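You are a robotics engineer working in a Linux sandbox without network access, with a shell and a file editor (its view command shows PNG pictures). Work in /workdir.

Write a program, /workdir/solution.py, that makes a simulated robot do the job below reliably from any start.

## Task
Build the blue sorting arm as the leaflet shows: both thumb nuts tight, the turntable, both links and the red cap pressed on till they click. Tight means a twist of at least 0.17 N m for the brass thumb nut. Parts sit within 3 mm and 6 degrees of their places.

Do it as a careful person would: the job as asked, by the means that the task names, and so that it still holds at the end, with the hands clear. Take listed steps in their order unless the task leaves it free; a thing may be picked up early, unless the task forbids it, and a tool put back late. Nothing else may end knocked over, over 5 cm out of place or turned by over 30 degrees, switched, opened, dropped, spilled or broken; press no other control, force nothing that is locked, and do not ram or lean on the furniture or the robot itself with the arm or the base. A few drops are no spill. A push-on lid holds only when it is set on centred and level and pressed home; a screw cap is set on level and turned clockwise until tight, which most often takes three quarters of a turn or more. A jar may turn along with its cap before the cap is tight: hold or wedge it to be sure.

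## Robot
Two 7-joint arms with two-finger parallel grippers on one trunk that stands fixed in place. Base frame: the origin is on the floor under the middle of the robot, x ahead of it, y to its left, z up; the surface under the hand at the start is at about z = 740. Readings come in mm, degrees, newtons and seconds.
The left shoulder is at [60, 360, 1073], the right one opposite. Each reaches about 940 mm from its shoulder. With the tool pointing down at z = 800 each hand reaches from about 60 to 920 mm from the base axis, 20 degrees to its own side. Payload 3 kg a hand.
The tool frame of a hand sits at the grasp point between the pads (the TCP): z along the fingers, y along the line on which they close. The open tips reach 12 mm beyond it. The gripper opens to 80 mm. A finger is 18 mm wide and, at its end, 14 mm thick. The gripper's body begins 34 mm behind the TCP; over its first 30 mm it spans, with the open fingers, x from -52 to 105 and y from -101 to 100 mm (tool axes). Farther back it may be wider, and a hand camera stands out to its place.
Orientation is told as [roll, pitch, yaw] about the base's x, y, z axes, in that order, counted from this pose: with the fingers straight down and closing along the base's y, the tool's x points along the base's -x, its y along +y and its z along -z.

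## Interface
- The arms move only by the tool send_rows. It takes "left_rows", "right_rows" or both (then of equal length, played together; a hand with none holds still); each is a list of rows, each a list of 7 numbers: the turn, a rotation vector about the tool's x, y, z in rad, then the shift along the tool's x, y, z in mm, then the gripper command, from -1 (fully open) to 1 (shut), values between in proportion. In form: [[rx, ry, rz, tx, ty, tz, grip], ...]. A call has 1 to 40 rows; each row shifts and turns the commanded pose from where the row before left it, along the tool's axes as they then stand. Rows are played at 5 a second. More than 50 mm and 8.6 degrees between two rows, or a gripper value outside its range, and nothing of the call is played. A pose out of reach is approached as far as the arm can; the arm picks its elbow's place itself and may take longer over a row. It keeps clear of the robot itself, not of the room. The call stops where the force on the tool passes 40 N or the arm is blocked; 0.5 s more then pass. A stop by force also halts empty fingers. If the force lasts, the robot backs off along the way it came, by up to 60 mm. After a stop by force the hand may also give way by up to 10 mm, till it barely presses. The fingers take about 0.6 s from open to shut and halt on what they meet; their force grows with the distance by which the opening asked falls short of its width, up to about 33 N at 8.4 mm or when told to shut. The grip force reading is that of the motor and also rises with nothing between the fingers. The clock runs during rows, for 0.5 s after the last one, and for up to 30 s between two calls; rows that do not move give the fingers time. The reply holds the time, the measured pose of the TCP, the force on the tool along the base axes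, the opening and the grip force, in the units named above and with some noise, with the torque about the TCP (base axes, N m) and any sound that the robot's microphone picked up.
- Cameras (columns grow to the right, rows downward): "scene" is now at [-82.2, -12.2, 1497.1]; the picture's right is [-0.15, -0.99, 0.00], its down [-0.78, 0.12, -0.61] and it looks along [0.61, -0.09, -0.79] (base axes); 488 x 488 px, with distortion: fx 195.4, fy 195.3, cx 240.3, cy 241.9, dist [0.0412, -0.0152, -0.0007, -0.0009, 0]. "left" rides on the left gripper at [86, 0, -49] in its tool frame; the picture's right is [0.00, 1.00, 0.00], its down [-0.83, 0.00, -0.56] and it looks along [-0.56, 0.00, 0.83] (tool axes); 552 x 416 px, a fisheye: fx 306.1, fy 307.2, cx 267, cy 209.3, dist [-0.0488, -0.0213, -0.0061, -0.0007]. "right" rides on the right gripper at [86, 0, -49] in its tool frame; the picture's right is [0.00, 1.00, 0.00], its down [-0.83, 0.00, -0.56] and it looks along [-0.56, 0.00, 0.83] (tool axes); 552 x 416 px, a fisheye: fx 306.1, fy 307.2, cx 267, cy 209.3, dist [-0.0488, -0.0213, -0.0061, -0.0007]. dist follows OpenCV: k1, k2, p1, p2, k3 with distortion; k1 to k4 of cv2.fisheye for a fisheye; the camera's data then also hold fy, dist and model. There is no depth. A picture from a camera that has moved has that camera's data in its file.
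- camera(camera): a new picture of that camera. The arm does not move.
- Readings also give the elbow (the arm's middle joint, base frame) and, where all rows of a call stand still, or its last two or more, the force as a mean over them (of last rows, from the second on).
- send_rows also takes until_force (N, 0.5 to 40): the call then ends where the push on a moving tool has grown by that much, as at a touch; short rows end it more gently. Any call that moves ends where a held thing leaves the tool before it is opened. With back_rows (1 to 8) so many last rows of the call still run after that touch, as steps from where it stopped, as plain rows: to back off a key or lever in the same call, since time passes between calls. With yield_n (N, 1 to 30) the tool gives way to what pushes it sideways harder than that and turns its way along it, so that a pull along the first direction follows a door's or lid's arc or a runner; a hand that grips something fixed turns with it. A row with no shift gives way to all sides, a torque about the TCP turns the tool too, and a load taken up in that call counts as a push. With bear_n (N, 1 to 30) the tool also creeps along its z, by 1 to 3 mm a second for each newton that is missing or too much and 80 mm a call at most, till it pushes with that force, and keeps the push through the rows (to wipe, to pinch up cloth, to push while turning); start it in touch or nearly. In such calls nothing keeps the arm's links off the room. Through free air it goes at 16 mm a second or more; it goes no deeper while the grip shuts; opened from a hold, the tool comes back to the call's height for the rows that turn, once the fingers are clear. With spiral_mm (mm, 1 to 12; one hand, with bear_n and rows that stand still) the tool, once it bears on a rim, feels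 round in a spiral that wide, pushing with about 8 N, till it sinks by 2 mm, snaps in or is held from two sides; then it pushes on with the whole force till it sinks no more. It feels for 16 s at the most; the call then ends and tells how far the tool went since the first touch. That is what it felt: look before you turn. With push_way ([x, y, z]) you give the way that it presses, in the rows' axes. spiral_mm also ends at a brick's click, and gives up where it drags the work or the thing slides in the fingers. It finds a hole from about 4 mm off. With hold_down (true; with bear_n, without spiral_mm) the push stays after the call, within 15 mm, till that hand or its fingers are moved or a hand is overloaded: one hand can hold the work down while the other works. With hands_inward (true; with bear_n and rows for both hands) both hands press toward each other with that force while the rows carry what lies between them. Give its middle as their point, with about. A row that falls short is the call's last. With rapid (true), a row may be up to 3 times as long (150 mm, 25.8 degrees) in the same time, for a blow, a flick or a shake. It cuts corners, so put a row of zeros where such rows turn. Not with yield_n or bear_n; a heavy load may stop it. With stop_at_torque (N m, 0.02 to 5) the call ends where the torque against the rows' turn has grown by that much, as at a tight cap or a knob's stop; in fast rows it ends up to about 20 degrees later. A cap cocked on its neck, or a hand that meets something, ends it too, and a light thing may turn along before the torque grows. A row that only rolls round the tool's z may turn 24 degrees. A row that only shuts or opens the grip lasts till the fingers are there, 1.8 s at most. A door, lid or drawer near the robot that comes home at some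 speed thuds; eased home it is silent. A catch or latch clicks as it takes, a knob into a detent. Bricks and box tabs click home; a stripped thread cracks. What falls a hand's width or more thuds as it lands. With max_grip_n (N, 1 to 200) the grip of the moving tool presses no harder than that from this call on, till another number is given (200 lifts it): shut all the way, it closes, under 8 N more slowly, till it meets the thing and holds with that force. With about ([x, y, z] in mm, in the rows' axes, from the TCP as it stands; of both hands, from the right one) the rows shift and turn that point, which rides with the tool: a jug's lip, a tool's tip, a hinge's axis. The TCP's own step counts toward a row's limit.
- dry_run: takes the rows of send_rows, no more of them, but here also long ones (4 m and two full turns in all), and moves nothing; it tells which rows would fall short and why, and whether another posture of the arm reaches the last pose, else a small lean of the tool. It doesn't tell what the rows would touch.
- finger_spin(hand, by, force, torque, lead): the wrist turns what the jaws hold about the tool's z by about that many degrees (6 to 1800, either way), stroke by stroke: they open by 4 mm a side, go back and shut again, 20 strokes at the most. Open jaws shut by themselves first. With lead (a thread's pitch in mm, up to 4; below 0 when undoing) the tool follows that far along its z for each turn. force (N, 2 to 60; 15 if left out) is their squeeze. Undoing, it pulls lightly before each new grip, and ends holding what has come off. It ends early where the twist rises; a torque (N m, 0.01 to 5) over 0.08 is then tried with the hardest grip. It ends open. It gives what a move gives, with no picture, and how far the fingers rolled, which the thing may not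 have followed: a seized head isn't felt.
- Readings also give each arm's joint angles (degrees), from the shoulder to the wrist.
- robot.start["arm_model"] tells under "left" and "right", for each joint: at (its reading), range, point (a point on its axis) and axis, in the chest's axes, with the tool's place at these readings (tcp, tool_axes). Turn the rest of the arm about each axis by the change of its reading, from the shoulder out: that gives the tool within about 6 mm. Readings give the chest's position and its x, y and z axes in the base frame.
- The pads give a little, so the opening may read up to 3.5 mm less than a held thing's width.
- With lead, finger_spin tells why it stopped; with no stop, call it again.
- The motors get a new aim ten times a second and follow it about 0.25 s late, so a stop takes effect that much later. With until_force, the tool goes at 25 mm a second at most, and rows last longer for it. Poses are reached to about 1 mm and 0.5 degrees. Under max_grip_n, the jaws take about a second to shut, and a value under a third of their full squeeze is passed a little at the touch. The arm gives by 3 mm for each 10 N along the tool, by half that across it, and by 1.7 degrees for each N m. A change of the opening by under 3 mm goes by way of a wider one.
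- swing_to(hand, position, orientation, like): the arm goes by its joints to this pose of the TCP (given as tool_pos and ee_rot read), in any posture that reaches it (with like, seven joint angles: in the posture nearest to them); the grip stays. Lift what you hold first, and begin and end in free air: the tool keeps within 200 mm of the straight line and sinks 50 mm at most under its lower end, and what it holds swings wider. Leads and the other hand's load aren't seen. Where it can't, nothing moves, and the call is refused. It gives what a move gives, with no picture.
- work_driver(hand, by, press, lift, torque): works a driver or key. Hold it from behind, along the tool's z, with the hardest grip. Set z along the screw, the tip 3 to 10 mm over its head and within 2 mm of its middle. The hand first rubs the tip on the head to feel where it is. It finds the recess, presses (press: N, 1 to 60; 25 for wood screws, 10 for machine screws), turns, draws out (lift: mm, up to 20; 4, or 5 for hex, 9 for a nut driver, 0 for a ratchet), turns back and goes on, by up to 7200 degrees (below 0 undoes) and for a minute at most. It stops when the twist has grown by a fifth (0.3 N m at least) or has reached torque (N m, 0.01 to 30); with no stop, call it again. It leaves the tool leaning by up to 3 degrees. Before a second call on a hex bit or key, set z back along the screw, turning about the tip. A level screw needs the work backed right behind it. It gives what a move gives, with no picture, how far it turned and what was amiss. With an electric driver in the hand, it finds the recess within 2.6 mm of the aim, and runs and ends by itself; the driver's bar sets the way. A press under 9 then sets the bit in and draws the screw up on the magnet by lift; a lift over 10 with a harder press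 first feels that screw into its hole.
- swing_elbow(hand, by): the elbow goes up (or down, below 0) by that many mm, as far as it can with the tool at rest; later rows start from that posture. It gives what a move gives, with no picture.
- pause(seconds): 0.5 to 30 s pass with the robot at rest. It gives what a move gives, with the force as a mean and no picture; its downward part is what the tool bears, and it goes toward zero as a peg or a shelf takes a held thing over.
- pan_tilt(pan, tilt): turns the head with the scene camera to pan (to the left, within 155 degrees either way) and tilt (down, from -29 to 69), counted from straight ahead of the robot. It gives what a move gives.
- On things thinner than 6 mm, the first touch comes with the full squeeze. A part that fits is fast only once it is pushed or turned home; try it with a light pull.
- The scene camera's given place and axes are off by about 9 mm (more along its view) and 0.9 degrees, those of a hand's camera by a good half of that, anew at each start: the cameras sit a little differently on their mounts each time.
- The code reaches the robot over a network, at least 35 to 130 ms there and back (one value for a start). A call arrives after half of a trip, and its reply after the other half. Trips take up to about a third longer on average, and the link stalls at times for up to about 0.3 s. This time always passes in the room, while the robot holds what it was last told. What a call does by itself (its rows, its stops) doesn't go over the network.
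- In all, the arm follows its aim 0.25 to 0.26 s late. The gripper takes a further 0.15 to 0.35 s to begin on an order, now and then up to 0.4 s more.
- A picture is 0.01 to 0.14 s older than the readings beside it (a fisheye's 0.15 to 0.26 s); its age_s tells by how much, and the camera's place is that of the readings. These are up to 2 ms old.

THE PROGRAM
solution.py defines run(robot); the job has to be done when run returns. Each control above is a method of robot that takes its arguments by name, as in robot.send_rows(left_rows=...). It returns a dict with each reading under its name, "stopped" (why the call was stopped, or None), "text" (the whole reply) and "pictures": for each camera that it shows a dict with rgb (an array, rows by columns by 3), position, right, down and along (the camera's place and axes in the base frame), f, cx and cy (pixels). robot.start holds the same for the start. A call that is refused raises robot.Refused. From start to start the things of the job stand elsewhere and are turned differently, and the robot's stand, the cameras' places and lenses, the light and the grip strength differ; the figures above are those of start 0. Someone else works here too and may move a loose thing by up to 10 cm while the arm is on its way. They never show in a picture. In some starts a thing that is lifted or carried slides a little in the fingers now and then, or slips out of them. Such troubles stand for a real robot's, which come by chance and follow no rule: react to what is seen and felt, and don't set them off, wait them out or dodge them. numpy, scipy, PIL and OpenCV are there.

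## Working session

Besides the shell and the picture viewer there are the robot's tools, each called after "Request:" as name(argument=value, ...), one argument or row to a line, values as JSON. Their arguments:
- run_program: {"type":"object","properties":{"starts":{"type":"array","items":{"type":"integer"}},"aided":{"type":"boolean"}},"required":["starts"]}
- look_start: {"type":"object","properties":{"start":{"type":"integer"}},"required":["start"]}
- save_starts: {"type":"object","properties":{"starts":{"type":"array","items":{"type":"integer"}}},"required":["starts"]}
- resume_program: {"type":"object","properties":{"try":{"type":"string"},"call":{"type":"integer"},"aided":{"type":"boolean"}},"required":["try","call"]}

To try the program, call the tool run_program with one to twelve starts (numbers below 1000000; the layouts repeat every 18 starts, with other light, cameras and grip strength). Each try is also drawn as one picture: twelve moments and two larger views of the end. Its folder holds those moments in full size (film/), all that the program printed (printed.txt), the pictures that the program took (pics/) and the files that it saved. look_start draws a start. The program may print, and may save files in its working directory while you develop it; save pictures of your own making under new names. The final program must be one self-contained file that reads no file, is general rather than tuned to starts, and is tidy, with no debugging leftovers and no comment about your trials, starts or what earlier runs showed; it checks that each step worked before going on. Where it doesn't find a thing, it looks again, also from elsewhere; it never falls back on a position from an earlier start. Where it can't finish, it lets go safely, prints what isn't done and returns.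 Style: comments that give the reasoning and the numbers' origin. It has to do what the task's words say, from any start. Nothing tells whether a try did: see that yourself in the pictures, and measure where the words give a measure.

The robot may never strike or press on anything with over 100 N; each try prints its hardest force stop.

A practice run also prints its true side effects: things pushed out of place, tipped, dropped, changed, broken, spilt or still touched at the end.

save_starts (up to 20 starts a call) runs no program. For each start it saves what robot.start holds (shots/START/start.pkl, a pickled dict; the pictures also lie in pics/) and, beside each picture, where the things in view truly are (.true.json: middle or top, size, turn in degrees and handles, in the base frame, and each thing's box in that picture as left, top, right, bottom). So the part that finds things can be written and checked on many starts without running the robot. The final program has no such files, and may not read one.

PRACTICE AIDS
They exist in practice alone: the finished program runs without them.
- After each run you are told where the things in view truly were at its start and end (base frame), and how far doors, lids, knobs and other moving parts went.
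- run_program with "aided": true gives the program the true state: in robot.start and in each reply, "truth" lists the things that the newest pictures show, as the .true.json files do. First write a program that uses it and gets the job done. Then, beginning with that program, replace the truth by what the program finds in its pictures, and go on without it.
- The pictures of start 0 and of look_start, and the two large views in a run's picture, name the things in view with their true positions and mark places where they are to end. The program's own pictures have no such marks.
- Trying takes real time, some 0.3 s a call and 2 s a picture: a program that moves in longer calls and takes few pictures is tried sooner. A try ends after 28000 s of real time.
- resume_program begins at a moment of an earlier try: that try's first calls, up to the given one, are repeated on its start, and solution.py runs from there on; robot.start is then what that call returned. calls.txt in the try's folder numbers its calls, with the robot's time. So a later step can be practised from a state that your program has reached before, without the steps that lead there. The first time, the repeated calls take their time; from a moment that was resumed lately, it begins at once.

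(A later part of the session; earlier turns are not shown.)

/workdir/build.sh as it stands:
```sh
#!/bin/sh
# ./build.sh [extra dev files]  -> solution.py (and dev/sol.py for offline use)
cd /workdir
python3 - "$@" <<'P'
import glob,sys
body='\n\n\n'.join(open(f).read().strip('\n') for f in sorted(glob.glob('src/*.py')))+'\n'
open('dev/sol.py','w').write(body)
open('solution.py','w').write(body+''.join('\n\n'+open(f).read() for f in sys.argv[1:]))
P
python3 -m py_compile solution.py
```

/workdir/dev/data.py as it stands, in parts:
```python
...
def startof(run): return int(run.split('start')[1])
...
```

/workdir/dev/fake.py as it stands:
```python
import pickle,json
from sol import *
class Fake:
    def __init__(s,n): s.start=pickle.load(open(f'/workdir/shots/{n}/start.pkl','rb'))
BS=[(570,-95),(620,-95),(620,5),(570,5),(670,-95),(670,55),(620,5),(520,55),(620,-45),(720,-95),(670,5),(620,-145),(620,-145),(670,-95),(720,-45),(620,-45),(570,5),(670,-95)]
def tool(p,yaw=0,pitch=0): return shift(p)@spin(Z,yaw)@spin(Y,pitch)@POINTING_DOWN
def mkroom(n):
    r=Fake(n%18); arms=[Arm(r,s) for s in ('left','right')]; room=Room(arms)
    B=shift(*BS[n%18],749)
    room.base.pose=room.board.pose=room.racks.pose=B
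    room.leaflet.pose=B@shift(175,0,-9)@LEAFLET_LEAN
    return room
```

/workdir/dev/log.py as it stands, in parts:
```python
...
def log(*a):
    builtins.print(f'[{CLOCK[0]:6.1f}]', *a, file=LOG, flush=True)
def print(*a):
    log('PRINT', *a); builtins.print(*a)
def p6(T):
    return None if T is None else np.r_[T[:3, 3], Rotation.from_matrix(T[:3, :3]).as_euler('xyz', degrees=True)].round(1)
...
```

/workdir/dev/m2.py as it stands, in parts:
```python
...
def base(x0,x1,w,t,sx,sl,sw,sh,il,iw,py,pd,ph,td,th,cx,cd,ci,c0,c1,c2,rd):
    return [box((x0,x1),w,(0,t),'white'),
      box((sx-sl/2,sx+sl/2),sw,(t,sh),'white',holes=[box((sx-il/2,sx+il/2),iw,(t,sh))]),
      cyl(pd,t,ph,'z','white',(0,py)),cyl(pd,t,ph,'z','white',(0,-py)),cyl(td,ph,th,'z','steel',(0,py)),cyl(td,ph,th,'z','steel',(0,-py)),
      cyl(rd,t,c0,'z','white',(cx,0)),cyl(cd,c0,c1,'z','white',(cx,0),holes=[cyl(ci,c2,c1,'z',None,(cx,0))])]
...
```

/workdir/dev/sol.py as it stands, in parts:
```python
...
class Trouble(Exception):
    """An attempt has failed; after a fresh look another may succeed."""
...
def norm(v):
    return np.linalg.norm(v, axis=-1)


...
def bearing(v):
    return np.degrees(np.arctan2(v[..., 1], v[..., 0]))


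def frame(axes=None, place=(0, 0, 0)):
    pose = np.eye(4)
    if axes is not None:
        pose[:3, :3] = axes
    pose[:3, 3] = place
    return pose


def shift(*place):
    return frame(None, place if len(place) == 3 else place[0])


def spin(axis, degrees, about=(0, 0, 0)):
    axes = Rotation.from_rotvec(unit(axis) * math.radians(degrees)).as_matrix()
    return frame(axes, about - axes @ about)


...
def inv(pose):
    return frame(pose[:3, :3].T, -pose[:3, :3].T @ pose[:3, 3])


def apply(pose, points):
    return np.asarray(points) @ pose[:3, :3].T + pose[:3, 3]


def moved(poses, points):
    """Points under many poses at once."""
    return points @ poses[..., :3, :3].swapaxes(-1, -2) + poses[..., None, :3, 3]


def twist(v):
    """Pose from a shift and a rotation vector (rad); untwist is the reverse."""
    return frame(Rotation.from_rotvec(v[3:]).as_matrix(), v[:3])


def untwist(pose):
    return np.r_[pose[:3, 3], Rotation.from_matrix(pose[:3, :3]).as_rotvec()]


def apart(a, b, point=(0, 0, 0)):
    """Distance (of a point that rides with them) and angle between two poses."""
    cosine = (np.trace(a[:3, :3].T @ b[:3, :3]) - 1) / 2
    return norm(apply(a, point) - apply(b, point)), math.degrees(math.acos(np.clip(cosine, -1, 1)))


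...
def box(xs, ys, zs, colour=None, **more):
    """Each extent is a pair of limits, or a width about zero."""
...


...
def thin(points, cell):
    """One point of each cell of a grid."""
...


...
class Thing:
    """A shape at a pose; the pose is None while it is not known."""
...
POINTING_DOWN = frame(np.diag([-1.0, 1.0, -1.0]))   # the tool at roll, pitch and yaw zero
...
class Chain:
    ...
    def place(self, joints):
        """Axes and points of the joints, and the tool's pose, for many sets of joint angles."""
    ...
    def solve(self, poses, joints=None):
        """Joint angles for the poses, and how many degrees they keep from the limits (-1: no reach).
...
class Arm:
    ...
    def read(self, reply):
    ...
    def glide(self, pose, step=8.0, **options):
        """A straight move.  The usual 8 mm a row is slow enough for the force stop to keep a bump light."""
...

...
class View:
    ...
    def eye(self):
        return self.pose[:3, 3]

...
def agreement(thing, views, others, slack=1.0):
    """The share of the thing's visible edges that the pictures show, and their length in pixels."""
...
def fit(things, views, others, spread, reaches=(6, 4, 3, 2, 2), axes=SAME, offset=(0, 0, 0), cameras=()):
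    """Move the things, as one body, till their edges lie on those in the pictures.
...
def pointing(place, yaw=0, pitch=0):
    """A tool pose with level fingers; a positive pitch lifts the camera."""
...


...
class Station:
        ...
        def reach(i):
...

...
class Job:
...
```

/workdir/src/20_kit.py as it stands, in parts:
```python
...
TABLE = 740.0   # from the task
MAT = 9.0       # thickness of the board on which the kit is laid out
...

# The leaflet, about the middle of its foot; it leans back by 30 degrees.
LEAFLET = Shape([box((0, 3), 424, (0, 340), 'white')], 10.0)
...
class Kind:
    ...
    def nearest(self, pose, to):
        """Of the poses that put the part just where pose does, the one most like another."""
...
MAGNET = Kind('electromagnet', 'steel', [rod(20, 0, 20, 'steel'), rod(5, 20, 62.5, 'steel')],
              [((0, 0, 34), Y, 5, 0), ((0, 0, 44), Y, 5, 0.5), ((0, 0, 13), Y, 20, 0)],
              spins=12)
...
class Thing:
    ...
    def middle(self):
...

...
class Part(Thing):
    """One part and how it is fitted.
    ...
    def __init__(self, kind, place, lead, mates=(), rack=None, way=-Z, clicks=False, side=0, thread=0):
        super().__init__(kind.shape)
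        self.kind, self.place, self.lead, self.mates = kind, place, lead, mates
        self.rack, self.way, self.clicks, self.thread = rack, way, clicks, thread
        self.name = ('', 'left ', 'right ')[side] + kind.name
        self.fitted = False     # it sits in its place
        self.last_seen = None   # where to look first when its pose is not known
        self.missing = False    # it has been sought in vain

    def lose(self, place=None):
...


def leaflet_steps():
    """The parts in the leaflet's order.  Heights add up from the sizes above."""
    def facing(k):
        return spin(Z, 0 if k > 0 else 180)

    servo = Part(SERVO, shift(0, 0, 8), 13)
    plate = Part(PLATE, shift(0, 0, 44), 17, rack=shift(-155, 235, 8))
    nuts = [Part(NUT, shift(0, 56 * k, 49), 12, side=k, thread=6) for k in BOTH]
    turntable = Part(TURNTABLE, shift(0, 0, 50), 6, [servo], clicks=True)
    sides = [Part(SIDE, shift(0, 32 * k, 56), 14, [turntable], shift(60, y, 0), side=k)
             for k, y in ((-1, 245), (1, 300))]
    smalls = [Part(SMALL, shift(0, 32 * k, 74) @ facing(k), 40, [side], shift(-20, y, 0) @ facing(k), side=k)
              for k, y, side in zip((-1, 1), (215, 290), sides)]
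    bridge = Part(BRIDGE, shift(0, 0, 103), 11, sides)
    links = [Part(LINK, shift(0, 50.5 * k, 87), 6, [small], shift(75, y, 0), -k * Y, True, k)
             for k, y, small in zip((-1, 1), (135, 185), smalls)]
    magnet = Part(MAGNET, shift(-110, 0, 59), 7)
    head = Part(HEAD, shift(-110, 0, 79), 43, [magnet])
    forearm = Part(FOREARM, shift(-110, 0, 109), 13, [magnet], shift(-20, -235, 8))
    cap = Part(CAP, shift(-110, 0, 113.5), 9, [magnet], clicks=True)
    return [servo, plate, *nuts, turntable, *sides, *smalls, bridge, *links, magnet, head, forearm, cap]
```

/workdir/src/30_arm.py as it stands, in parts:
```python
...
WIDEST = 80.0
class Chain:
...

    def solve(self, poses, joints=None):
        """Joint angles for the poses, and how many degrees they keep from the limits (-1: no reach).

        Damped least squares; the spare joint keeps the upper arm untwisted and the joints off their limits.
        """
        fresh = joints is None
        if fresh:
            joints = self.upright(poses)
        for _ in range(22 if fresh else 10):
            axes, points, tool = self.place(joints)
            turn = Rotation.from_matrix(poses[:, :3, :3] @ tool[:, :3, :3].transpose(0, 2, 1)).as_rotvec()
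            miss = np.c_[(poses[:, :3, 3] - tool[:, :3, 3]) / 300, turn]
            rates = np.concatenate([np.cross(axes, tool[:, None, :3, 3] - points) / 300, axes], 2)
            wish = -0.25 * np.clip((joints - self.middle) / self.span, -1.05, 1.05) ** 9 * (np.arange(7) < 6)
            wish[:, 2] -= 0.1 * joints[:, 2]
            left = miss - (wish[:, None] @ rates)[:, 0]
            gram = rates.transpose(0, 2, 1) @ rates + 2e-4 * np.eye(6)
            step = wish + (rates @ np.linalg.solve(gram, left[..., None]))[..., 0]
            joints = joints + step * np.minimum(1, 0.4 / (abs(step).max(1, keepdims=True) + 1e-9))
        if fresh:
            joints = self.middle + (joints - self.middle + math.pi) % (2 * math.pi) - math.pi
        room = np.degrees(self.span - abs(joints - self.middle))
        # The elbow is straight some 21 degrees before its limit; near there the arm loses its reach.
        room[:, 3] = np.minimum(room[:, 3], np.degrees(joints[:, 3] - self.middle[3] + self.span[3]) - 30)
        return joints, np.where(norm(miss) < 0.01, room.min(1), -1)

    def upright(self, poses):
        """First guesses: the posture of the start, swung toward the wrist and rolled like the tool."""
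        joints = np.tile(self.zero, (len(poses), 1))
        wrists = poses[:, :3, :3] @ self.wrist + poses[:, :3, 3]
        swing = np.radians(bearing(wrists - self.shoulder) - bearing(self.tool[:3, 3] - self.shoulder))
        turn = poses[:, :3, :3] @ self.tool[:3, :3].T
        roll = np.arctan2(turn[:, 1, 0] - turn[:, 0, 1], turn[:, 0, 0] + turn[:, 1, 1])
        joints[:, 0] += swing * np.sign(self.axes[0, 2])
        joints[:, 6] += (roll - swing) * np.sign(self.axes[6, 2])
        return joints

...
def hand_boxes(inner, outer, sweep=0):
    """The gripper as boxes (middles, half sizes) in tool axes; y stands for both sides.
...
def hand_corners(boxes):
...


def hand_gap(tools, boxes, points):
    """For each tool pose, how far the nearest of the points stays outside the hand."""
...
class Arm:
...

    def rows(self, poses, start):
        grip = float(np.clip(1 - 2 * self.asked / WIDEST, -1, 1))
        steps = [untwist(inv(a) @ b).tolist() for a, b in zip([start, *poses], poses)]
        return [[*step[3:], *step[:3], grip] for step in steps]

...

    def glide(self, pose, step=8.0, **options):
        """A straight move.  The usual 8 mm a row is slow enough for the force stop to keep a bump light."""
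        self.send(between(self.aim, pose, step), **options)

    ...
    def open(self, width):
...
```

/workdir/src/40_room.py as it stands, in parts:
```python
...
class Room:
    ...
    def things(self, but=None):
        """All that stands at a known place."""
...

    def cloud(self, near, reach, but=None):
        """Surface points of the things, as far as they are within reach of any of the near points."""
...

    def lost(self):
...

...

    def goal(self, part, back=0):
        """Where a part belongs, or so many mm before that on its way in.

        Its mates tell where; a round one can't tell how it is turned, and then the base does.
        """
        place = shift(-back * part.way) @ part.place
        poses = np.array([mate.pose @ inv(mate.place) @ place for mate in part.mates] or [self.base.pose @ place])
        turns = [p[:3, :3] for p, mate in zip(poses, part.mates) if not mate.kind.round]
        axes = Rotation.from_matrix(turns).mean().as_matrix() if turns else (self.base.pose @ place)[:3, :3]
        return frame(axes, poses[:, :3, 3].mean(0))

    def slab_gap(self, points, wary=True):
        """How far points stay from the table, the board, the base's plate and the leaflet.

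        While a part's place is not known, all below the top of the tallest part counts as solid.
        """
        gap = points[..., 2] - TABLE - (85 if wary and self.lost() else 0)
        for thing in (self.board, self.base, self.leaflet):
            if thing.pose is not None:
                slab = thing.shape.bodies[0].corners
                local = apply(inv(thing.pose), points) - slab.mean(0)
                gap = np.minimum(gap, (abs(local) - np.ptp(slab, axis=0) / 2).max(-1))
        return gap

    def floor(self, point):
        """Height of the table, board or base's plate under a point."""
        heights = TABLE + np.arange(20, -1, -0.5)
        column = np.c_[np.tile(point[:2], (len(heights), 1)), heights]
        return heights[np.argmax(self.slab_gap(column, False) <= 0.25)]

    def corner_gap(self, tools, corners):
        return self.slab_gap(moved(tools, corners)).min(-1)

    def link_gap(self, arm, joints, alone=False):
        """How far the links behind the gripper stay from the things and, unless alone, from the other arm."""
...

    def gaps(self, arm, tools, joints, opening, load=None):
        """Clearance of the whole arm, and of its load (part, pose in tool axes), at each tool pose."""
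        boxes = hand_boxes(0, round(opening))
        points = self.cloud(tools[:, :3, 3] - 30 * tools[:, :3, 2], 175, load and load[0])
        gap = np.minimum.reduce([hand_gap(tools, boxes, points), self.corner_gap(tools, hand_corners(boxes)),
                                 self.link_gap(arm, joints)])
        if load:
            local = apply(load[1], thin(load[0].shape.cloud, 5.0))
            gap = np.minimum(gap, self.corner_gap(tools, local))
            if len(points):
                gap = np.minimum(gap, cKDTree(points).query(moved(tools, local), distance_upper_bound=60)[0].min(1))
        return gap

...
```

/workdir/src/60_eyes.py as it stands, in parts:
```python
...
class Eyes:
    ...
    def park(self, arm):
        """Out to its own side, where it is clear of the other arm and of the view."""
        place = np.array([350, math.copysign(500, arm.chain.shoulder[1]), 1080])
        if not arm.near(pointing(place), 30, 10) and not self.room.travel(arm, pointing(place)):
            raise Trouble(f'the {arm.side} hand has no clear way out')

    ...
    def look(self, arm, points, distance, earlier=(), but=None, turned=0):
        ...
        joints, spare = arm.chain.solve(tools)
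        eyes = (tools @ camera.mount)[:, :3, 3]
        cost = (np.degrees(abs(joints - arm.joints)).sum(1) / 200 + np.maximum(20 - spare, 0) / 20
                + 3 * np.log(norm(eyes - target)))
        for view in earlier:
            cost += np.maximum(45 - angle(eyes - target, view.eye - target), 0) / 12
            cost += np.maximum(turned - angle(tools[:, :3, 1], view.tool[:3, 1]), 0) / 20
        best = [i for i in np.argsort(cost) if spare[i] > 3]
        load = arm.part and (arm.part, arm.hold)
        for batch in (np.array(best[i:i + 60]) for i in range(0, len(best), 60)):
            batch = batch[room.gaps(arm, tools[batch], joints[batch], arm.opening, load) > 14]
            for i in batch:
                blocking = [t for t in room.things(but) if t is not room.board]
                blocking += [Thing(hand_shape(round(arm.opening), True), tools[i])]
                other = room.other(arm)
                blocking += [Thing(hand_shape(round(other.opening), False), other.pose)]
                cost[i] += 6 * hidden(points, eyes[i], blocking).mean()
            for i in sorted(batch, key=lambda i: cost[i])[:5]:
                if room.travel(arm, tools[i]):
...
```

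```bash
cd /workdir && cat > dev/e2.py <<'P'
def _run(robot):
    job = Job(robot); room = job.room
    arm = room.arms[0]
    def show(what, out=None):
        if out is not None:
            arm.read(out); arm.aim = arm.pose
        mine = arm.chain.solve(arm.pose[None])[0][0]
        log(what, p6(arm.pose @ POINTING_DOWN), np.degrees(arm.joints).round(), 'mine', np.degrees(mine).round(), (out or {}).get('text', '')[:160].replace('\n', ' | '))
    def swing(pose, like):
        try:
            show('swing', robot.swing_to(hand=arm.side, position=pose[:3, 3].tolist(), orientation=Rotation.from_matrix((pose @ POINTING_DOWN)[:3, :3]).as_euler('xyz', degrees=True).tolist(), like=np.degrees(like).tolist()))
            log('   asked', p6(pose @ POINTING_DOWN), np.degrees(like).round())
        except robot.Refused as e: log('refused', e)
    show('start')
    arm.glide(pointing((500, 300, 1000)), 40); show('a')
    arm.glide(pointing((500, 300, 1000), 100), 40); show('b')
    show('elbow', robot.swing_elbow(hand='left', by=200))
    arm.glide(pointing((500, 300, 1000), 0), 40); arm.glide(pointing((500, 300, 1000), -130), 40); show('c')
    swing(arm.pose, arm.chain.solve(arm.pose[None])[0][0])
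    for pose in (pointing((650, 100, 980), 60, 20), pointing((400, 450, 1000), -100, -20), pointing((700, 300, 950), 0, 30)):
        swing(pose, arm.chain.solve(pose[None])[0][0])
    q = arm.joints.copy(); q[2] += 0.6; q[0] -= 0.5
    q = arm.chain.solve(arm.pose[None], q[None])[0][0] * 0 + q
    swing(arm.chain.place(q[None])[2][0], q)
    show('elbow', robot.swing_elbow(hand='left', by=200))
    pose = pointing((450, 300, 1000)); swing(pose, arm.chain.solve(pose[None])[0][0])
    pose = pointing((600, 200, 880)); swing(pose, arm.chain.solve(pose[None])[0][0])
    pose = pointing((450, 300, 1000)); swing(pose, arm.chain.solve(pose[None])[0][0])
P
./build.sh dev/log.py dev/e2.py
```

```text
(no output)
```

Request:
run_program(
  starts=[19],
  aided=true,
)

```text
start 19: the program ran to its end; ended at 42 s after 14 calls; force stops 0; side effects: none; picture: runs/027_start19/film.png
truly, at the start (base frame, mm): large servo middle [436.0, -96.0, 773.0], turned -95.0 degrees; white clamp plate middle [465.0, 140.0, 759.0], turned -90.0 degrees; blue side plate middle [680.0, 205.0, 778.0], turned -90.0 degrees; small servo middle [600.0, 198.0, 763.0], turned -180.0 degrees; blue side plate middle [680.0, 150.0, 778.0], turned -90.0 degrees; small servo middle [600.0, 117.0, 763.0], turned 0.0 degrees; blue bridge middle [431.0, -347.0, 757.0], turned -101.0 degrees; round electromagnet middle [399.0, -251.0, 772.0], turned 156.0 degrees; wooden magnet head middle [535.0, -386.0, 764.0], turned 70.0 degrees; blue forearm middle [651.0, -330.0, 786.0], turned -90.0 degrees; brass thumb nut middle [583.0, 30.0, 756.0], turned 5.0 degrees; brass thumb nut middle [469.0, 16.0, 756.0], turned 94.0 degrees; blue turntable middle [470.0, -240.0, 759.0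], turned -90.0 degrees; blue forked link middle [695.0, 90.0, 791.0], turned -180.0 degrees; blue forked link middle [695.0, 40.0, 791.0], turned 0.0 degrees; red end cap middle [542.0, 21.0, 756.0], turned -162.0 degrees
truly, at the end (base frame, mm): large servo middle [436.0, -96.0, 773.0], turned -95.0 degrees; white clamp plate middle [465.0, 140.0, 759.0], turned -90.0 degrees; blue side plate middle [680.0, 205.0, 778.0], turned -90.0 degrees; small servo middle [600.0, 198.0, 763.0], turned -180.0 degrees; blue side plate middle [680.0, 150.0, 778.0], turned -90.0 degrees; small servo middle [600.0, 117.0, 763.0], turned 0.0 degrees; blue bridge middle [431.0, -347.0, 757.0], turned -101.0 degrees; round electromagnet middle [399.0, -251.0, 772.0], turned 156.0 degrees; wooden magnet head middle [535.0, -386.0, 764.0], turned 70.0 degrees; blue forearm middle [651.0, -330.0, 786.0], turned -90.0 degrees; brass thumb nut middle [583.0, 30.0, 756.0], turned 5.0 degrees; brass thumb nut middle [469.0, 16.0, 756.0], turned 94.0 degrees; blue turntable middle [470.0, -240.0, 759.0], turned -90.0 degrees; blue forked link middle [695.0, 90.0, 791.0], turned -180.0 degrees; blue forked link middle [695.0, 40.0, 791.0], turned 0.0 degrees; red end cap middle [542.0, 21.0, 756.0], turned -162.0 degrees
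```

```bash
cd /workdir && sed 's/  */ /g' runs/027_start19/log.txt | cut -c1-330
```

```text
[ 0.0] start [ 407.6 49.3 1093.9 0. 0. 0. ] [ 32. -15. 9. 132. 3. 63. 40.] mine [ 38. -15. 4. 132. 1. 63. 41.] 
[ 2.6] a [ 501.8 299.7 1000.4 0. 0. 0. ] [ 17. -12. -10. 143. -3. 49. 10.] mine [ 4. -12. 3. 143. 1. 49. 7.] 
[ 6.2] b [ 499.2 299.9 1000.4 0.1 -0.2 99.8] [ 6. -12. 2. 144. 0. 49. 107.] mine [ 4. -12. 3. 144. 1. 49. 107.] 
[ 7.1] #3 {'by': 200} [ 499.2 300. 1000.4] F [ 0.2 0. -1.1] o 80.2 
[ 7.1] elbow [ 499.2 300. 1000.4 0.1 -0.2 99.8] [ 6. -12. 2. 144. 0. 49. 107.] mine [ 4. -12. 3. 144. 1. 49. 107.] clock: 7.1 | left_tool_pos: [499.2, 300.0, 1000.4] | left_ee_rot: [0.1, -0.2, 99.8] | left_force: [0.2, 0.0, -1.1] | left_ft_torque: [-0.01, -0.04, -0.03] | left_opening:
[ 15.1] c [ 500.1 299.7 1000.8 0.2 -0.2 -130. ] [ 31. -13. -24. 144. -7. 49. -117.] mine [ 4. -12. 3. 144. 1. 49. -123.] 
[ 16.8] swing [ 500.5 299.9 1000.6 0.2 -0.3 -129.9] [ 5. -12. 2. 144. 1. 49. -123.] mine [ 4. -12. 3. 144. 1. 49. -123.] clock: 16.8 | left_tool_pos: [500.5, 299.9, 1000.6] | left_ee_rot: [0.2, -0.3, -129.9] | left_force: [-0.8, -0.3, 0.5] | left_ft_torque: [-0.02, 0.01, -0.01] | left_openi
[ 16.8] asked [ 500.1 299.7 1000.8 0.2 -0.2 -130. ] [ 4. -12. 3. 144. 1. 49. -123.]
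[ 22.1] swing [649.5 100.3 980.1 -0.2 19.9 59.9] [ 16. 24. 3. 100. 21. 62. 68.] mine [ 16. 24. 3. 100. 21. 62. 68.] clock: 22.1 | left_tool_pos: [649.5, 100.3, 980.1] | left_ee_rot: [-0.2, 19.9, 59.9] | left_force: [-0.4, 1.0, -0.3] | left_ft_torque: [0.02, 0.01, -0.03] | left_opening:
[ 22.1] asked [650. 100. 980. 0. 20. 60.] [16. 24. 3. 99. 21. 62. 68.]
[ 27.6] swing [400.4 450.4 999.6 -0.2 -19.9 -99.9] [ -22. -23. -1. 152. 18. 63. -132.] mine [ -24. -23. 2. 152. 19. 63. -133.] clock: 27.6 | left_tool_pos: [400.4, 450.4, 999.6] | left_ee_rot: [-0.2, -19.9, -99.9] | left_force: [-0.5, 0.8, -0.1] | left_ft_torque: [0.0, 0.01, -0.02] | left_opening
[ 27.6] asked [ 400. 450. 1000. -0. -20. -100.] [ -24. -23. 2. 152. 20. 63. -134.]
[ 31.6] swing [699.9 299.9 949.9 -0.1 30.1 -0.2] [ 2. 45. 3. 66. 0. 98. 5.] mine [ 2. 45. 3. 66. 0. 99. 5.] clock: 31.6 | left_tool_pos: [699.9, 299.9, 949.9] | left_ee_rot: [-0.1, 30.1, -0.2] | left_force: [0.4, -0.1, -0.3] | left_ft_torque: [0.02, 0.0, -0.02] | left_opening: 
[ 31.6] asked [700. 300. 950. 0. 30. 0.] [ 2. 45. 3. 66. 0. 98. 5.]
[ 33.4] swing [ 711.1 311.9 1029.1 -25.9 23.2 -7.9] [-27. 45. 38. 67. -0. 98. 6.] mine [ -5. 40. 3. 66. 20. 101. -6.] clock: 33.4 | left_tool_pos: [711.1, 311.9, 1029.1] | left_ee_rot: [-25.9, 23.2, -7.9] | left_force: [-0.1, -0.8, 0.3] | left_ft_torque: [0.0, -0.01, 0.01] | left_opening
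[ 33.4] asked [ 710.9 311.4 1029.3 -26.1 23.3 -7.9] [-26. 45. 38. 66. 0. 98. 5.]
[ 34.5] #11 {'by': 200} [ 711.2 311.4 1029.2] F [ 0.9 -0.4 -0.4] o 80.2 
[ 34.5] elbow [ 711.2 311.4 1029.2 -26. 23.2 -7.9] [-24. 44. 33. 67. 3. 98. 4.] mine [ -5. 40. 3. 66. 20. 101. -6.] clock: 34.5 | left_tool_pos: [711.2, 311.4, 1029.2] | left_ee_rot: [-26.0, 23.2, -7.9] | left_force: [0.9, -0.4, -0.4] | left_ft_torque: [0.01, 0.0, 0.0] | left_opening: 
[ 37.7] swing [450. 299.8 999.9 0. 0.1 -0.2] [ 5. -21. 4. 152. 2. 49. 7.] mine [ 5. -21. 4. 152. 2. 49. 7.] clock: 37.7 | left_tool_pos: [450.0, 299.8, 999.9] | left_ee_rot: [0.0, 0.1, -0.2] | left_force: [-0.7, -0.8, -0.1] | left_ft_torque: [-0.04, -0.04, 0.02] | left_opening:
[ 37.7] asked [ 450. 300. 1000. 0. 0. 0.] [ 5. -21. 4. 152. 2. 49. 7.]
[ 39.6] swing [600.5 199.7 880.3 0.1 0.2 -0.2] [ 12. 19. 4. 124. -2. 37. 18.] mine [ 12. 19. 4. 124. -2. 37. 18.] clock: 39.6 | left_tool_pos: [600.5, 199.7, 880.3] | left_ee_rot: [0.1, 0.2, -0.2] | left_force: [-0.9, 0.5, 0.1] | left_ft_torque: [0.0, -0.01, 0.02] | left_opening: 80.
[ 39.6] asked [600. 200. 880. 0. 0. 0.] [ 12. 19. 4. 125. -2. 37. 18.]
[ 41.8] swing [ 450.1 300.5 1000. -0. -0.1 -0.1] [ 5. -21. 4. 152. 2. 49. 7.] mine [ 5. -21. 4. 152. 2. 49. 7.] clock: 41.8 | left_tool_pos: [450.1, 300.5, 1000.0] | left_ee_rot: [0.0, -0.1, -0.1] | left_force: [-0.1, -0.6, 0.9] | left_ft_torque: [-0.01, -0.04, 0.02] | left_opening
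[ 41.8] asked [ 450. 300. 1000. 0. 0. 0.] [ 5. -21. 4. 152. 2. 49. 7.]
[ 41.8] end, cpu 1 pictures 0
```

```bash
cd /workdir && cp -r src src_v1 && python3 - <<'P'
import re
def sub(f, old, new, count=1):
    s = open(f).read()
    assert s.count(old) >= 1, (f, old)
    assert count != 1 or s.count(old) == 1, (f, old, s.count(old))
    open(f, 'w').write(s.replace(old, new))
def between(f, a, b, new):
    s = open(f).read(); i = s.index(a); j = s.index(b, i) if b else len(s)
    open(f, 'w').write(s[:i] + new + s[j:])

# ---- kit
f = 'src/20_kit.py'
sub(f, "# The leaflet, about the middle", '''# What stands round the board, with some margin: a wall on the right, a cloth and a binder on the left.
SURROUNDS = [box((-1500, 600), (-900, -635), (-800, 1500)), box((-35, 225), (525, 785), (-MAT, 50)),
             box((275, 600), (710, 850), (-MAT, 330))]

# The leaflet, about the middle''')
sub(f, "        self.fitted = False     # it sits in its place\n", "        self.fitted = False     # it sits in its place\n        self.fast = False       # it has clicked or come tight, and must not be pulled at again\n")
sub(f, "shift(0, 50.5 * k, 87), 6", "shift(0, 51.3 * k, 86.3), 6")
sub(f, "Part(MAGNET, shift(-110, 0, 59), 7)", "Part(MAGNET, shift(-110, 0, 59.5), 7)")
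sub(f, "shift(-110, 0, 113.5), 9,", "shift(-110, 0, 115), 7.5,")

# ---- arm
f = 'src/30_arm.py'
between(f, "    def solve(self, poses, joints=None):", "    def upright(self, poses):", '''    def miss(self, poses, tools):
        """The shift and turn that are still to go; 300 mm count as much as a radian."""
        turn = Rotation.from_matrix(poses[:, :3, :3] @ tools[:, :3, :3].transpose(0, 2, 1)).as_rotvec()
        return np.c_[(poses[:, :3, 3] - tools[:, :3, 3]) / 300, turn]

    def toward(self, poses, joints, wish):
        """One round of damped least squares; the spare joint moves as near to the wish as it can."""
        axes, points, tools = self.place(joints)
        rates = np.concatenate([np.cross(axes, tools[:, None, :3, 3] - points) / 300, axes], 2)
        left = self.miss(poses, tools) - (wish[:, None] @ rates)[:, 0]
        gram = rates.transpose(0, 2, 1) @ rates + 2e-4 * np.eye(6)
        step = wish + (rates @ np.linalg.solve(gram, left[..., None]))[..., 0]
        return joints + step * np.minimum(1, 0.4 / (abs(step).max(1, keepdims=True) + 1e-9))

    def spare(self, poses, joints, within=0.01):
        """By how many degrees the joints keep from their limits; -1 where they miss the pose."""
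        room = np.degrees(self.span - abs(joints - self.middle))
        # The elbow is straight some 21 degrees before its limit; near there the arm loses its reach.
        room[:, 3] = np.minimum(room[:, 3], np.degrees(joints[:, 3] - self.middle[3] + self.span[3]) - 30)
        return np.where(norm(self.miss(poses, self.place(joints)[2])) < within, room.min(1), -1)

    def solve(self, poses, joints=None):
        """Joint angles for the poses, with the upper arm untwisted and the joints off their limits; and their spare."""
        fresh = joints is None
        if fresh:
            joints = self.upright(poses)
        for _ in range(21 if fresh else 9):
            wish = -0.25 * np.clip((joints - self.middle) / self.span, -1.05, 1.05) ** 9 * (np.arange(7) < 6)
            wish[:, 2] -= 0.1 * joints[:, 2]
            joints = self.toward(poses, joints, wish)
        if fresh:
            joints = self.middle + (joints - self.middle + math.pi) % (2 * math.pi) - math.pi
        return joints, self.spare(poses, joints)

    def follow(self, poses, joints):
        """The joints as rows will take them through the poses: always by the least change, which lets
        the upper arm twist by some 40 degrees in half a turn of the hand."""
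        path = [joints]
        for pose in poses:
            path.append(self.toward(pose[None], path[-1][None], np.zeros((1, 7)))[0])
        return np.array(path[1:])

''')
between(f, "    def rows(self, poses, start):", "    def glide(self", '''    def rows(self, poses):
        grip = float(np.clip(1 - 2 * self.asked / WIDEST, -1, 1))
        steps = [untwist(inv(a) @ b).tolist() for a, b in zip([self.aim, *poses], poses)]
        return {self.side + '_rows': [[*step[3:], *step[:3], grip] for step in steps]}

    def near(self, pose, distance, turn):
        return all(np.less(apart(self.pose, pose), (distance, turn)))

    def play(self, poses, **options):
        self.read(self.robot.send_rows(**self.rows(poses), **options))
        self.aim = poses[-1]

    def send(self, poses=(), still=2, **options):
        """Go through the poses, then stand still for some rows, since the arm follows late."""
        poses = [*poses] + [poses[-1] if len(poses) else self.aim] * still
        for i in range(0, len(poses), 40):
            self.play(poses[i:i + 40], **options)
            if self.stopped:
                break
        for _ in range(2):
            if not (self.stopped or options or self.near(self.aim, 2.5, 1.5)):
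                self.play([self.aim] * 2)
        # The joints stick and slip by about a millimetre round the commanded pose.  Taking
        # half of the miss into the aim removes a steady offset without chasing that scatter.
        if self.stopped or 'bear_n' in options or not self.near(self.aim, 5, 3):
            self.aim = self.pose
        else:
            self.aim = self.aim @ twist(untwist(inv(self.aim) @ self.pose) / 2)
        self.mind_load()

    def swing(self, pose, joints):
        """Go to a pose by the joints, ending in that posture; False if the robot refuses."""
        turn = Rotation.from_matrix((pose @ POINTING_DOWN)[:3, :3]).as_euler('xyz', degrees=True)
        try:
            self.read(self.robot.swing_to(hand=self.side, position=pose[:3, 3].tolist(), orientation=turn.tolist(),
                                          like=np.degrees(joints).tolist()))
        except self.robot.Refused:
            return False
        self.aim = self.pose
        self.mind_load()
        return not self.stopped

    def mind_load(self):
        """Notice a part that has left the fingers, or that they have caught again by a narrower end."""
        if self.part and ('held thing left' in self.stopped or self.opening < self.held_width - 3):
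            self.play([self.aim] * 3)   # time for the fingers to shut
            self.held_width = self.opening
            if self.opening > 1.5:
                raise Trouble('it has slid in the fingers')
            self.part.lose(apply(self.pose @ self.hold, self.part.shape.middle))
            self.part = None
            raise Trouble('it slipped out of the fingers')

    def reaches(self, poses):
        """Ask the robot whether it can go through the poses."""
        poses = poses[:-1][::math.ceil(len(poses) / 36)] + poses[-1:]
        return 'every row is in reach' in self.robot.dry_run(**self.rows(poses))['text']

''')

# ---- room
f = 'src/40_room.py'
between(f, "    def goal(self, part, back=0):", "    def floor(self, point):", '''    def goal(self, part, back=0):
        """Where a part belongs, or so many mm before that on its way in.

        Its mates have some play, so they tell where it goes and, unless round, how it is turned.
        Its height is better known from the sizes than from pictures.
        """
        place = shift(-back * part.way) @ part.place
        guides = [mate.pose @ inv(mate.place) for mate in part.mates]
        turns = [guide for guide, mate in zip(guides, part.mates) if not mate.kind.round] or [self.base.pose]
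        x, y, _ = np.mean([apply(guide, place[:3, 3]) for guide in guides or [self.base.pose]], 0)
        axes = spin(Z, bearing(sum(turn[:3, 0] for turn in turns))) @ place
        return frame(axes[:3, :3], (x, y, TABLE + MAT + place[2, 3]))

    def off_goal(self, part, back=0):
        """Distance and angle by which a part is off its place."""
        goal = self.goal(part, back)
        return np.array(apart(part.kind.nearest(part.pose, goal), goal, part.kind.centre))

    def slab_gap(self, points, wary=True):
        """How far points stay from the table, the board and its surrounds, the base's plate and the leaflet.

        While a part's place is not known, all below the top of the tallest part counts as solid.
        """
        gap = points[..., 2] - TABLE - (85 if wary and self.lost() else 0)
        slabs = [(thing.pose, thing.shape.bodies[0]) for thing in (self.board, self.base, self.leaflet)]
        for pose, slab in slabs + [(self.board.pose, slab) for slab in SURROUNDS]:
            if pose is not None:
                local = apply(inv(pose), points) - slab.corners.mean(0)
                gap = np.minimum(gap, (abs(local) - np.ptp(slab.corners, axis=0) / 2).max(-1))
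        return gap

''')
between(f, "    def gaps(self, arm, tools, joints, opening, load=None):", None, '''    def gaps(self, arm, tools, joints):
        """Clearance of the whole arm, and of the part it holds, at each tool pose."""
        boxes = hand_boxes(0, round(max(arm.opening, arm.asked)))
        points = self.cloud(tools[:, :3, 3] - 30 * tools[:, :3, 2], 175)
        gap = np.minimum.reduce([hand_gap(tools, boxes, points), self.corner_gap(tools, hand_corners(boxes)),
                                 self.link_gap(arm, joints)])
        if arm.part:
            load = apply(arm.hold, thin(arm.part.shape.cloud, 5.0))
            gap = np.minimum(gap, self.corner_gap(tools, load))
            if len(points):
                gap = np.minimum(gap, cKDTree(points).query(moved(tools, load), distance_upper_bound=60)[0].min(1))
        return gap

    def routes(self, arm, end):
        """Clear ways to a tool pose: straight, then over ever higher arches, then with a swing across an arch.

        Each is (row poses, None, None) or (row poses, the swing's pose and posture, row poses).
        """
        chain, start = arm.chain, arm.aim
        posture, spare = chain.solve(end[None])
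        top = max(start[2, 3], end[2, 3])
        arches = [[shift(0, 0, top + lift - pose[2, 3]) @ pose for pose in (start, end)]
                  for lift in (0, 30, 70, 120, 190) if top + lift < 1160 or not lift]
        for swung, (a, b) in [(False, (start, end)), *itertools.product((False, True), arches)] * int(spare[0] > 0):
            up, down = [start, *between(start, a, 11)], between(b, end, 11)
            rising, over = chain.follow(up, arm.joints), chain.solve(b[None], posture)[0][0]
            # Turning as the joints would, rather than the short way, keeps the wrist within its range.
            count = 2 + int(max(norm(b[:3, 3] - a[:3, 3]) / 11, np.degrees(abs(over - rising[-1])).sum() / 5))
            crossing, line = np.linspace(rising[-1], over, count), np.linspace(a[:3, 3], b[:3, 3], count)
            across = chain.place(crossing)[2]
            if not swung:
                across[:, :3, 3] = line
                crossing = chain.follow(across, rising[-1])
            tools = np.array([*up, *across, *down])
            joints = np.vstack([rising, crossing, chain.follow(down, crossing[-1])])
            if chain.spare(tools, joints, 0.03)[len(up) + 3:].min(initial=1) <= 0:
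                continue
            if swung:   # the task bounds a swing to 200 mm off the line and 50 under it
                if norm(across[:, :3, 3] - line).max() > 150 or across[:, 2, 3].min() < b[2, 3] - 35:
                    continue
            # An upper arm twisted by 90 degrees flips over as it passes upright; rows must keep well short of that.
            elif max(abs(joints[:, 2]).max() - 0.2, abs(joints[-1] - posture).max()) > math.radians(35):
                continue
            gap = self.gaps(arm, tools, joints)
            # 16 mm of room on the way, twice that in a swing; near the ends only as much as they have themselves.
            gone = np.cumsum(np.r_[0, norm(np.diff(tools[:, :3, 3], axis=0))])
            wanted = np.minimum(np.minimum(gap[0] - 1 + 0.1 * gone, gap[-1] - 1 + 0.1 * (gone[-1] - gone)), 16)
            first, last = len(up), len(up) + count - 1
            if swung and (gap >= wanted).all() and gap[first:last + 1].min() > 32:
                yield self.paced(tools[:first], gap), (b, over), self.paced(tools[last:], gap[last:])
            elif not swung and (gap >= wanted).all():
                yield self.paced(tools, gap), None, None

    @staticmethod
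    def paced(tools, gap):
        """Thin a dense way out to rows: long ones in the open, short ones near things."""
        kept = [0]
        for i in range(1, len(tools) - 1):
            distance, turn = apart(tools[kept[-1]], tools[i + 1])
            if distance > np.clip(gap[kept[-1]:i + 3].min(), 12, 46) or turn > 8.2:
                kept.append(i)
        return [tools[i] for i in kept[1:]] + [tools[-1]]

    def travel(self, arm, pose):
        """Take the hand to a pose by a clear way; False where there is none."""
        def walk(way):
            if not arm.reaches(way):
                return False
            arm.send([p for a, b in zip([arm.aim, *way], way) for p in between(a, b, 48, 8.4)])
            if arm.stopped or not arm.near(way[-1], 20, 6):
                raise Trouble(f'the {arm.side} hand was stopped on its way ({arm.stopped or "out of reach"})')
            return True

        for first, swing, last in self.routes(arm, pose):
            if walk(first):
                return not swing or (arm.swing(*swing) and walk(last))
        return False
''')

# ---- eyes
f = 'src/60_eyes.py'
sub(f, "np.array([350, math.copysign(500, arm.chain.shoulder[1]), 1080])", "np.array([370, math.copysign(430, arm.chain.shoulder[1]), 1080])")
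sub(f, "        load = arm.part and (arm.part, arm.hold)\n", "")
sub(f, "room.gaps(arm, tools[batch], joints[batch], arm.opening, load)", "room.gaps(arm, tools[batch], joints[batch])")
P
cat > dev/ed.py <<'P'
def sub(f, old, new):
    f='/workdir/src/'+f if '/' not in f else f
    s = open(f).read()
    assert s.count(old) == 1, (f, old, s.count(old))
    open(f, 'w').write(s.replace(old, new))
def cut(f, a, b, new):
    f='/workdir/src/'+f if '/' not in f else f
    s = open(f).read(); assert s.count(a)==1,(f,a,s.count(a)); i = s.index(a); j = s.index(b, i) if b else len(s)
    open(f, 'w').write(s[:i] + new + s[j:])
P
./build.sh
```

```text
(no output)
```

```bash
cd /workdir && python3 - <<'P'
import sys; sys.path.insert(0,'dev')
from ed import *
sub('30_arm.py','-1 where they miss the pose','-99 where they miss the pose')
sub('30_arm.py','room.min(1), -1)','room.min(1), -99)')
sub('40_room.py',"""        for swung, (a, b) in [(False, (start, end)), *itertools.product((False, True), arches)] * int(spare[0] > 0):
""","""        for swung, (a, b) in itertools.product((False, True), [(start, end), *arches] if spare[0] > 0 else []):
""")
sub('40_room.py',"""            if chain.spare(tools, joints, 0.03)[len(up) + 3:].min(initial=1) <= 0:
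""","""            # The robot can shift a few degrees from a joint at its limit to the others.
            if chain.spare(tools, joints, 0.03)[len(up) + 3:].min(initial=0) < -5:
""")
sub('40_room.py','''straight, then over ever higher arches, then with a swing across an arch.''','''straight, then over ever higher arches; by rows, then with a swing.''')
P
./build.sh; cat > dev/i1.py <<'P'
"""agreement of fitted parts in the verify views"""
from data import *
import collections,sys
R=collections.defaultdict(list)
for run in sys.argv[1:]:
    S=pickle.load(open(f'/workdir/runs/{run}/shots.pkl','rb'))
    idx=[i for i,s in enumerate(S) if s['tag'].endswith('verify')]
    V=load(run,set(idx)); room=mkroom(startof(run))
    for a,b in zip(idx[::2],idx[1::2]):
        if b+1>=len(S): continue
        for t,p in zip((room.base,room.board,room.racks,room.leaflet,*room.parts),S[b+1]['poses']): t.pose=p
        for p in room.parts:
            if p.pose is None or apart(p.kind.nearest(p.pose,room.base.pose@p.place),room.base.pose@p.place,p.kind.centre)[0]>5: continue
            tr=Thing(p.shape,p.pose); known=room.things(p); vs=[V[a],V[b]]
            fit([tr],vs,known,(2,2,1,2,2,2),(4,3,2))
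            sh,ln=agreement(tr,vs,known,1.5); full=agreement(tr,vs,[],1.5)[1]
            # and were it gone: what would a pose 12 mm higher/aside score
            R[p.kind.name].append((round(sh,2),round(ln),round(ln/full,2),run[-2:],b))
for k,v in R.items():
    print(k,len(v),'worst:',sorted(x for x in v if x[1]>80)[:4],'| >half seen:',sorted(x for x in v if x[1]>80 and x[2]>.5)[:2])
P
cd dev && time python3 i1.py 019_start19 020_start18 020_start27 020_start32 | sed 's/np.float64//g'
```

```text
large servo 68 worst: [((0.67), 204, (0.14), '27', 74), ((0.69), 682, (0.43), '18', 37), ((0.73), 657, (0.44), '18', 27), ((0.73), 786, (0.47), '18', 40)] | >half seen: [((0.77), 1178, (0.62), '27', 20), ((0.79), 1100, (0.77), '32', 19)]
clamp plate 64 worst: [((0.68), 230, (0.16), '27', 68), ((0.68), 304, (0.2), '18', 67), ((0.74), 312, (0.27), '32', 129), ((0.75), 326, (0.24), '18', 106)] | >half seen: [((0.75), 1279, (0.82), '18', 37), ((0.77), 1579, (0.9), '18', 27)]
thumb nut 104 worst: [((0.82), 311, (0.69), '32', 58), ((0.82), 328, (0.83), '19', 78), ((0.83), 301, (0.71), '32', 65), ((0.84), 351, (0.95), '27', 92)] | >half seen: [((0.82), 311, (0.69), '32', 58), ((0.82), 328, (0.83), '19', 78)]
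turntable 44 worst: [((0.78), 467, (0.21), '18', 106), ((0.78), 2054, (0.63), '27', 68), ((0.79), 882, (0.44), '32', 129), ((0.8), 1646, (0.56), '32', 79)] | >half seen: [((0.78), 2054, (0.63), '27', 68), ((0.8), 1646, (0.56), '32', 79)]
side plate 76 worst: [((0.62), 325, (0.39), '18', 114), ((0.68), 231, (0.41), '27', 104), ((0.68), 250, (0.33), '18', 106), ((0.69), 306, (0.35), '19', 84)] | >half seen: [((0.71), 875, (0.82), '18', 67), ((0.72), 929, (0.82), '32', 71)]
small servo 60 worst: [((0.67), 81, (0.11), '32', 129), ((0.68), 82, (0.09), '18', 106), ((0.72), 283, (0.29), '18', 114), ((0.73), 194, (0.18), '32', 117)] | >half seen: [((0.82), 800, (0.69), '27', 74), ((0.83), 906, (0.75), '32', 79)]
bridge 24 worst: [((0.84), 2138, (0.88), '19', 78), ((0.86), 1053, (0.66), '19', 108), ((0.86), 2034, (0.86), '18', 86), ((0.87), 914, (0.57), '32', 129)] | >half seen: [((0.84), 2138, (0.88), '19', 78), ((0.86), 1053, (0.66), '19', 108)]
link 36 worst: [((0.82), 197, (1.0), '27', 104), ((0.84), 604, (0.7), '27', 92), ((0.85), 409, (0.68), '18', 127), ((0.85), 707, (0.96), '32', 91)] | >half seen: [((0.82), 197, (1.0), '27', 104), ((0.84), 604, (0.7), '27', 92)]
electromagnet 12 worst: [((0.69), 163, (0.26), '32', 123), ((0.82), 518, (0.87), '18', 114), ((0.83), 83, (0.23), '18', 127), ((0.83), 142, (0.23), '19', 102)] | >half seen: [((0.82), 518, (0.87), '18', 114), ((0.84), 599, (0.93), '32', 117)]
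wooden head 8 worst: [((0.89), 769, (0.96), '18', 120), ((0.9), 97, (0.22), '19', 108), ((0.9), 197, (0.38), '32', 129), ((0.91), 728, (0.97), '32', 123)] | >half seen: [((0.89), 769, (0.96), '18', 120), ((0.91), 728, (0.97), '32', 123)]
forearm 4 worst: [((0.82), 2566, (0.97), '27', 110), ((0.82), 2883, (0.98), '18', 127), ((0.84), 2895, (0.97), '32', 129), ((0.85), 2977, (0.98), '19', 108)] | >half seen: [((0.82), 2566, (0.97), '27', 110), ((0.82), 2883, (0.98), '18', 127)]
real	0m15.218s
user	0m14.273s
sys	0m0.472s
```

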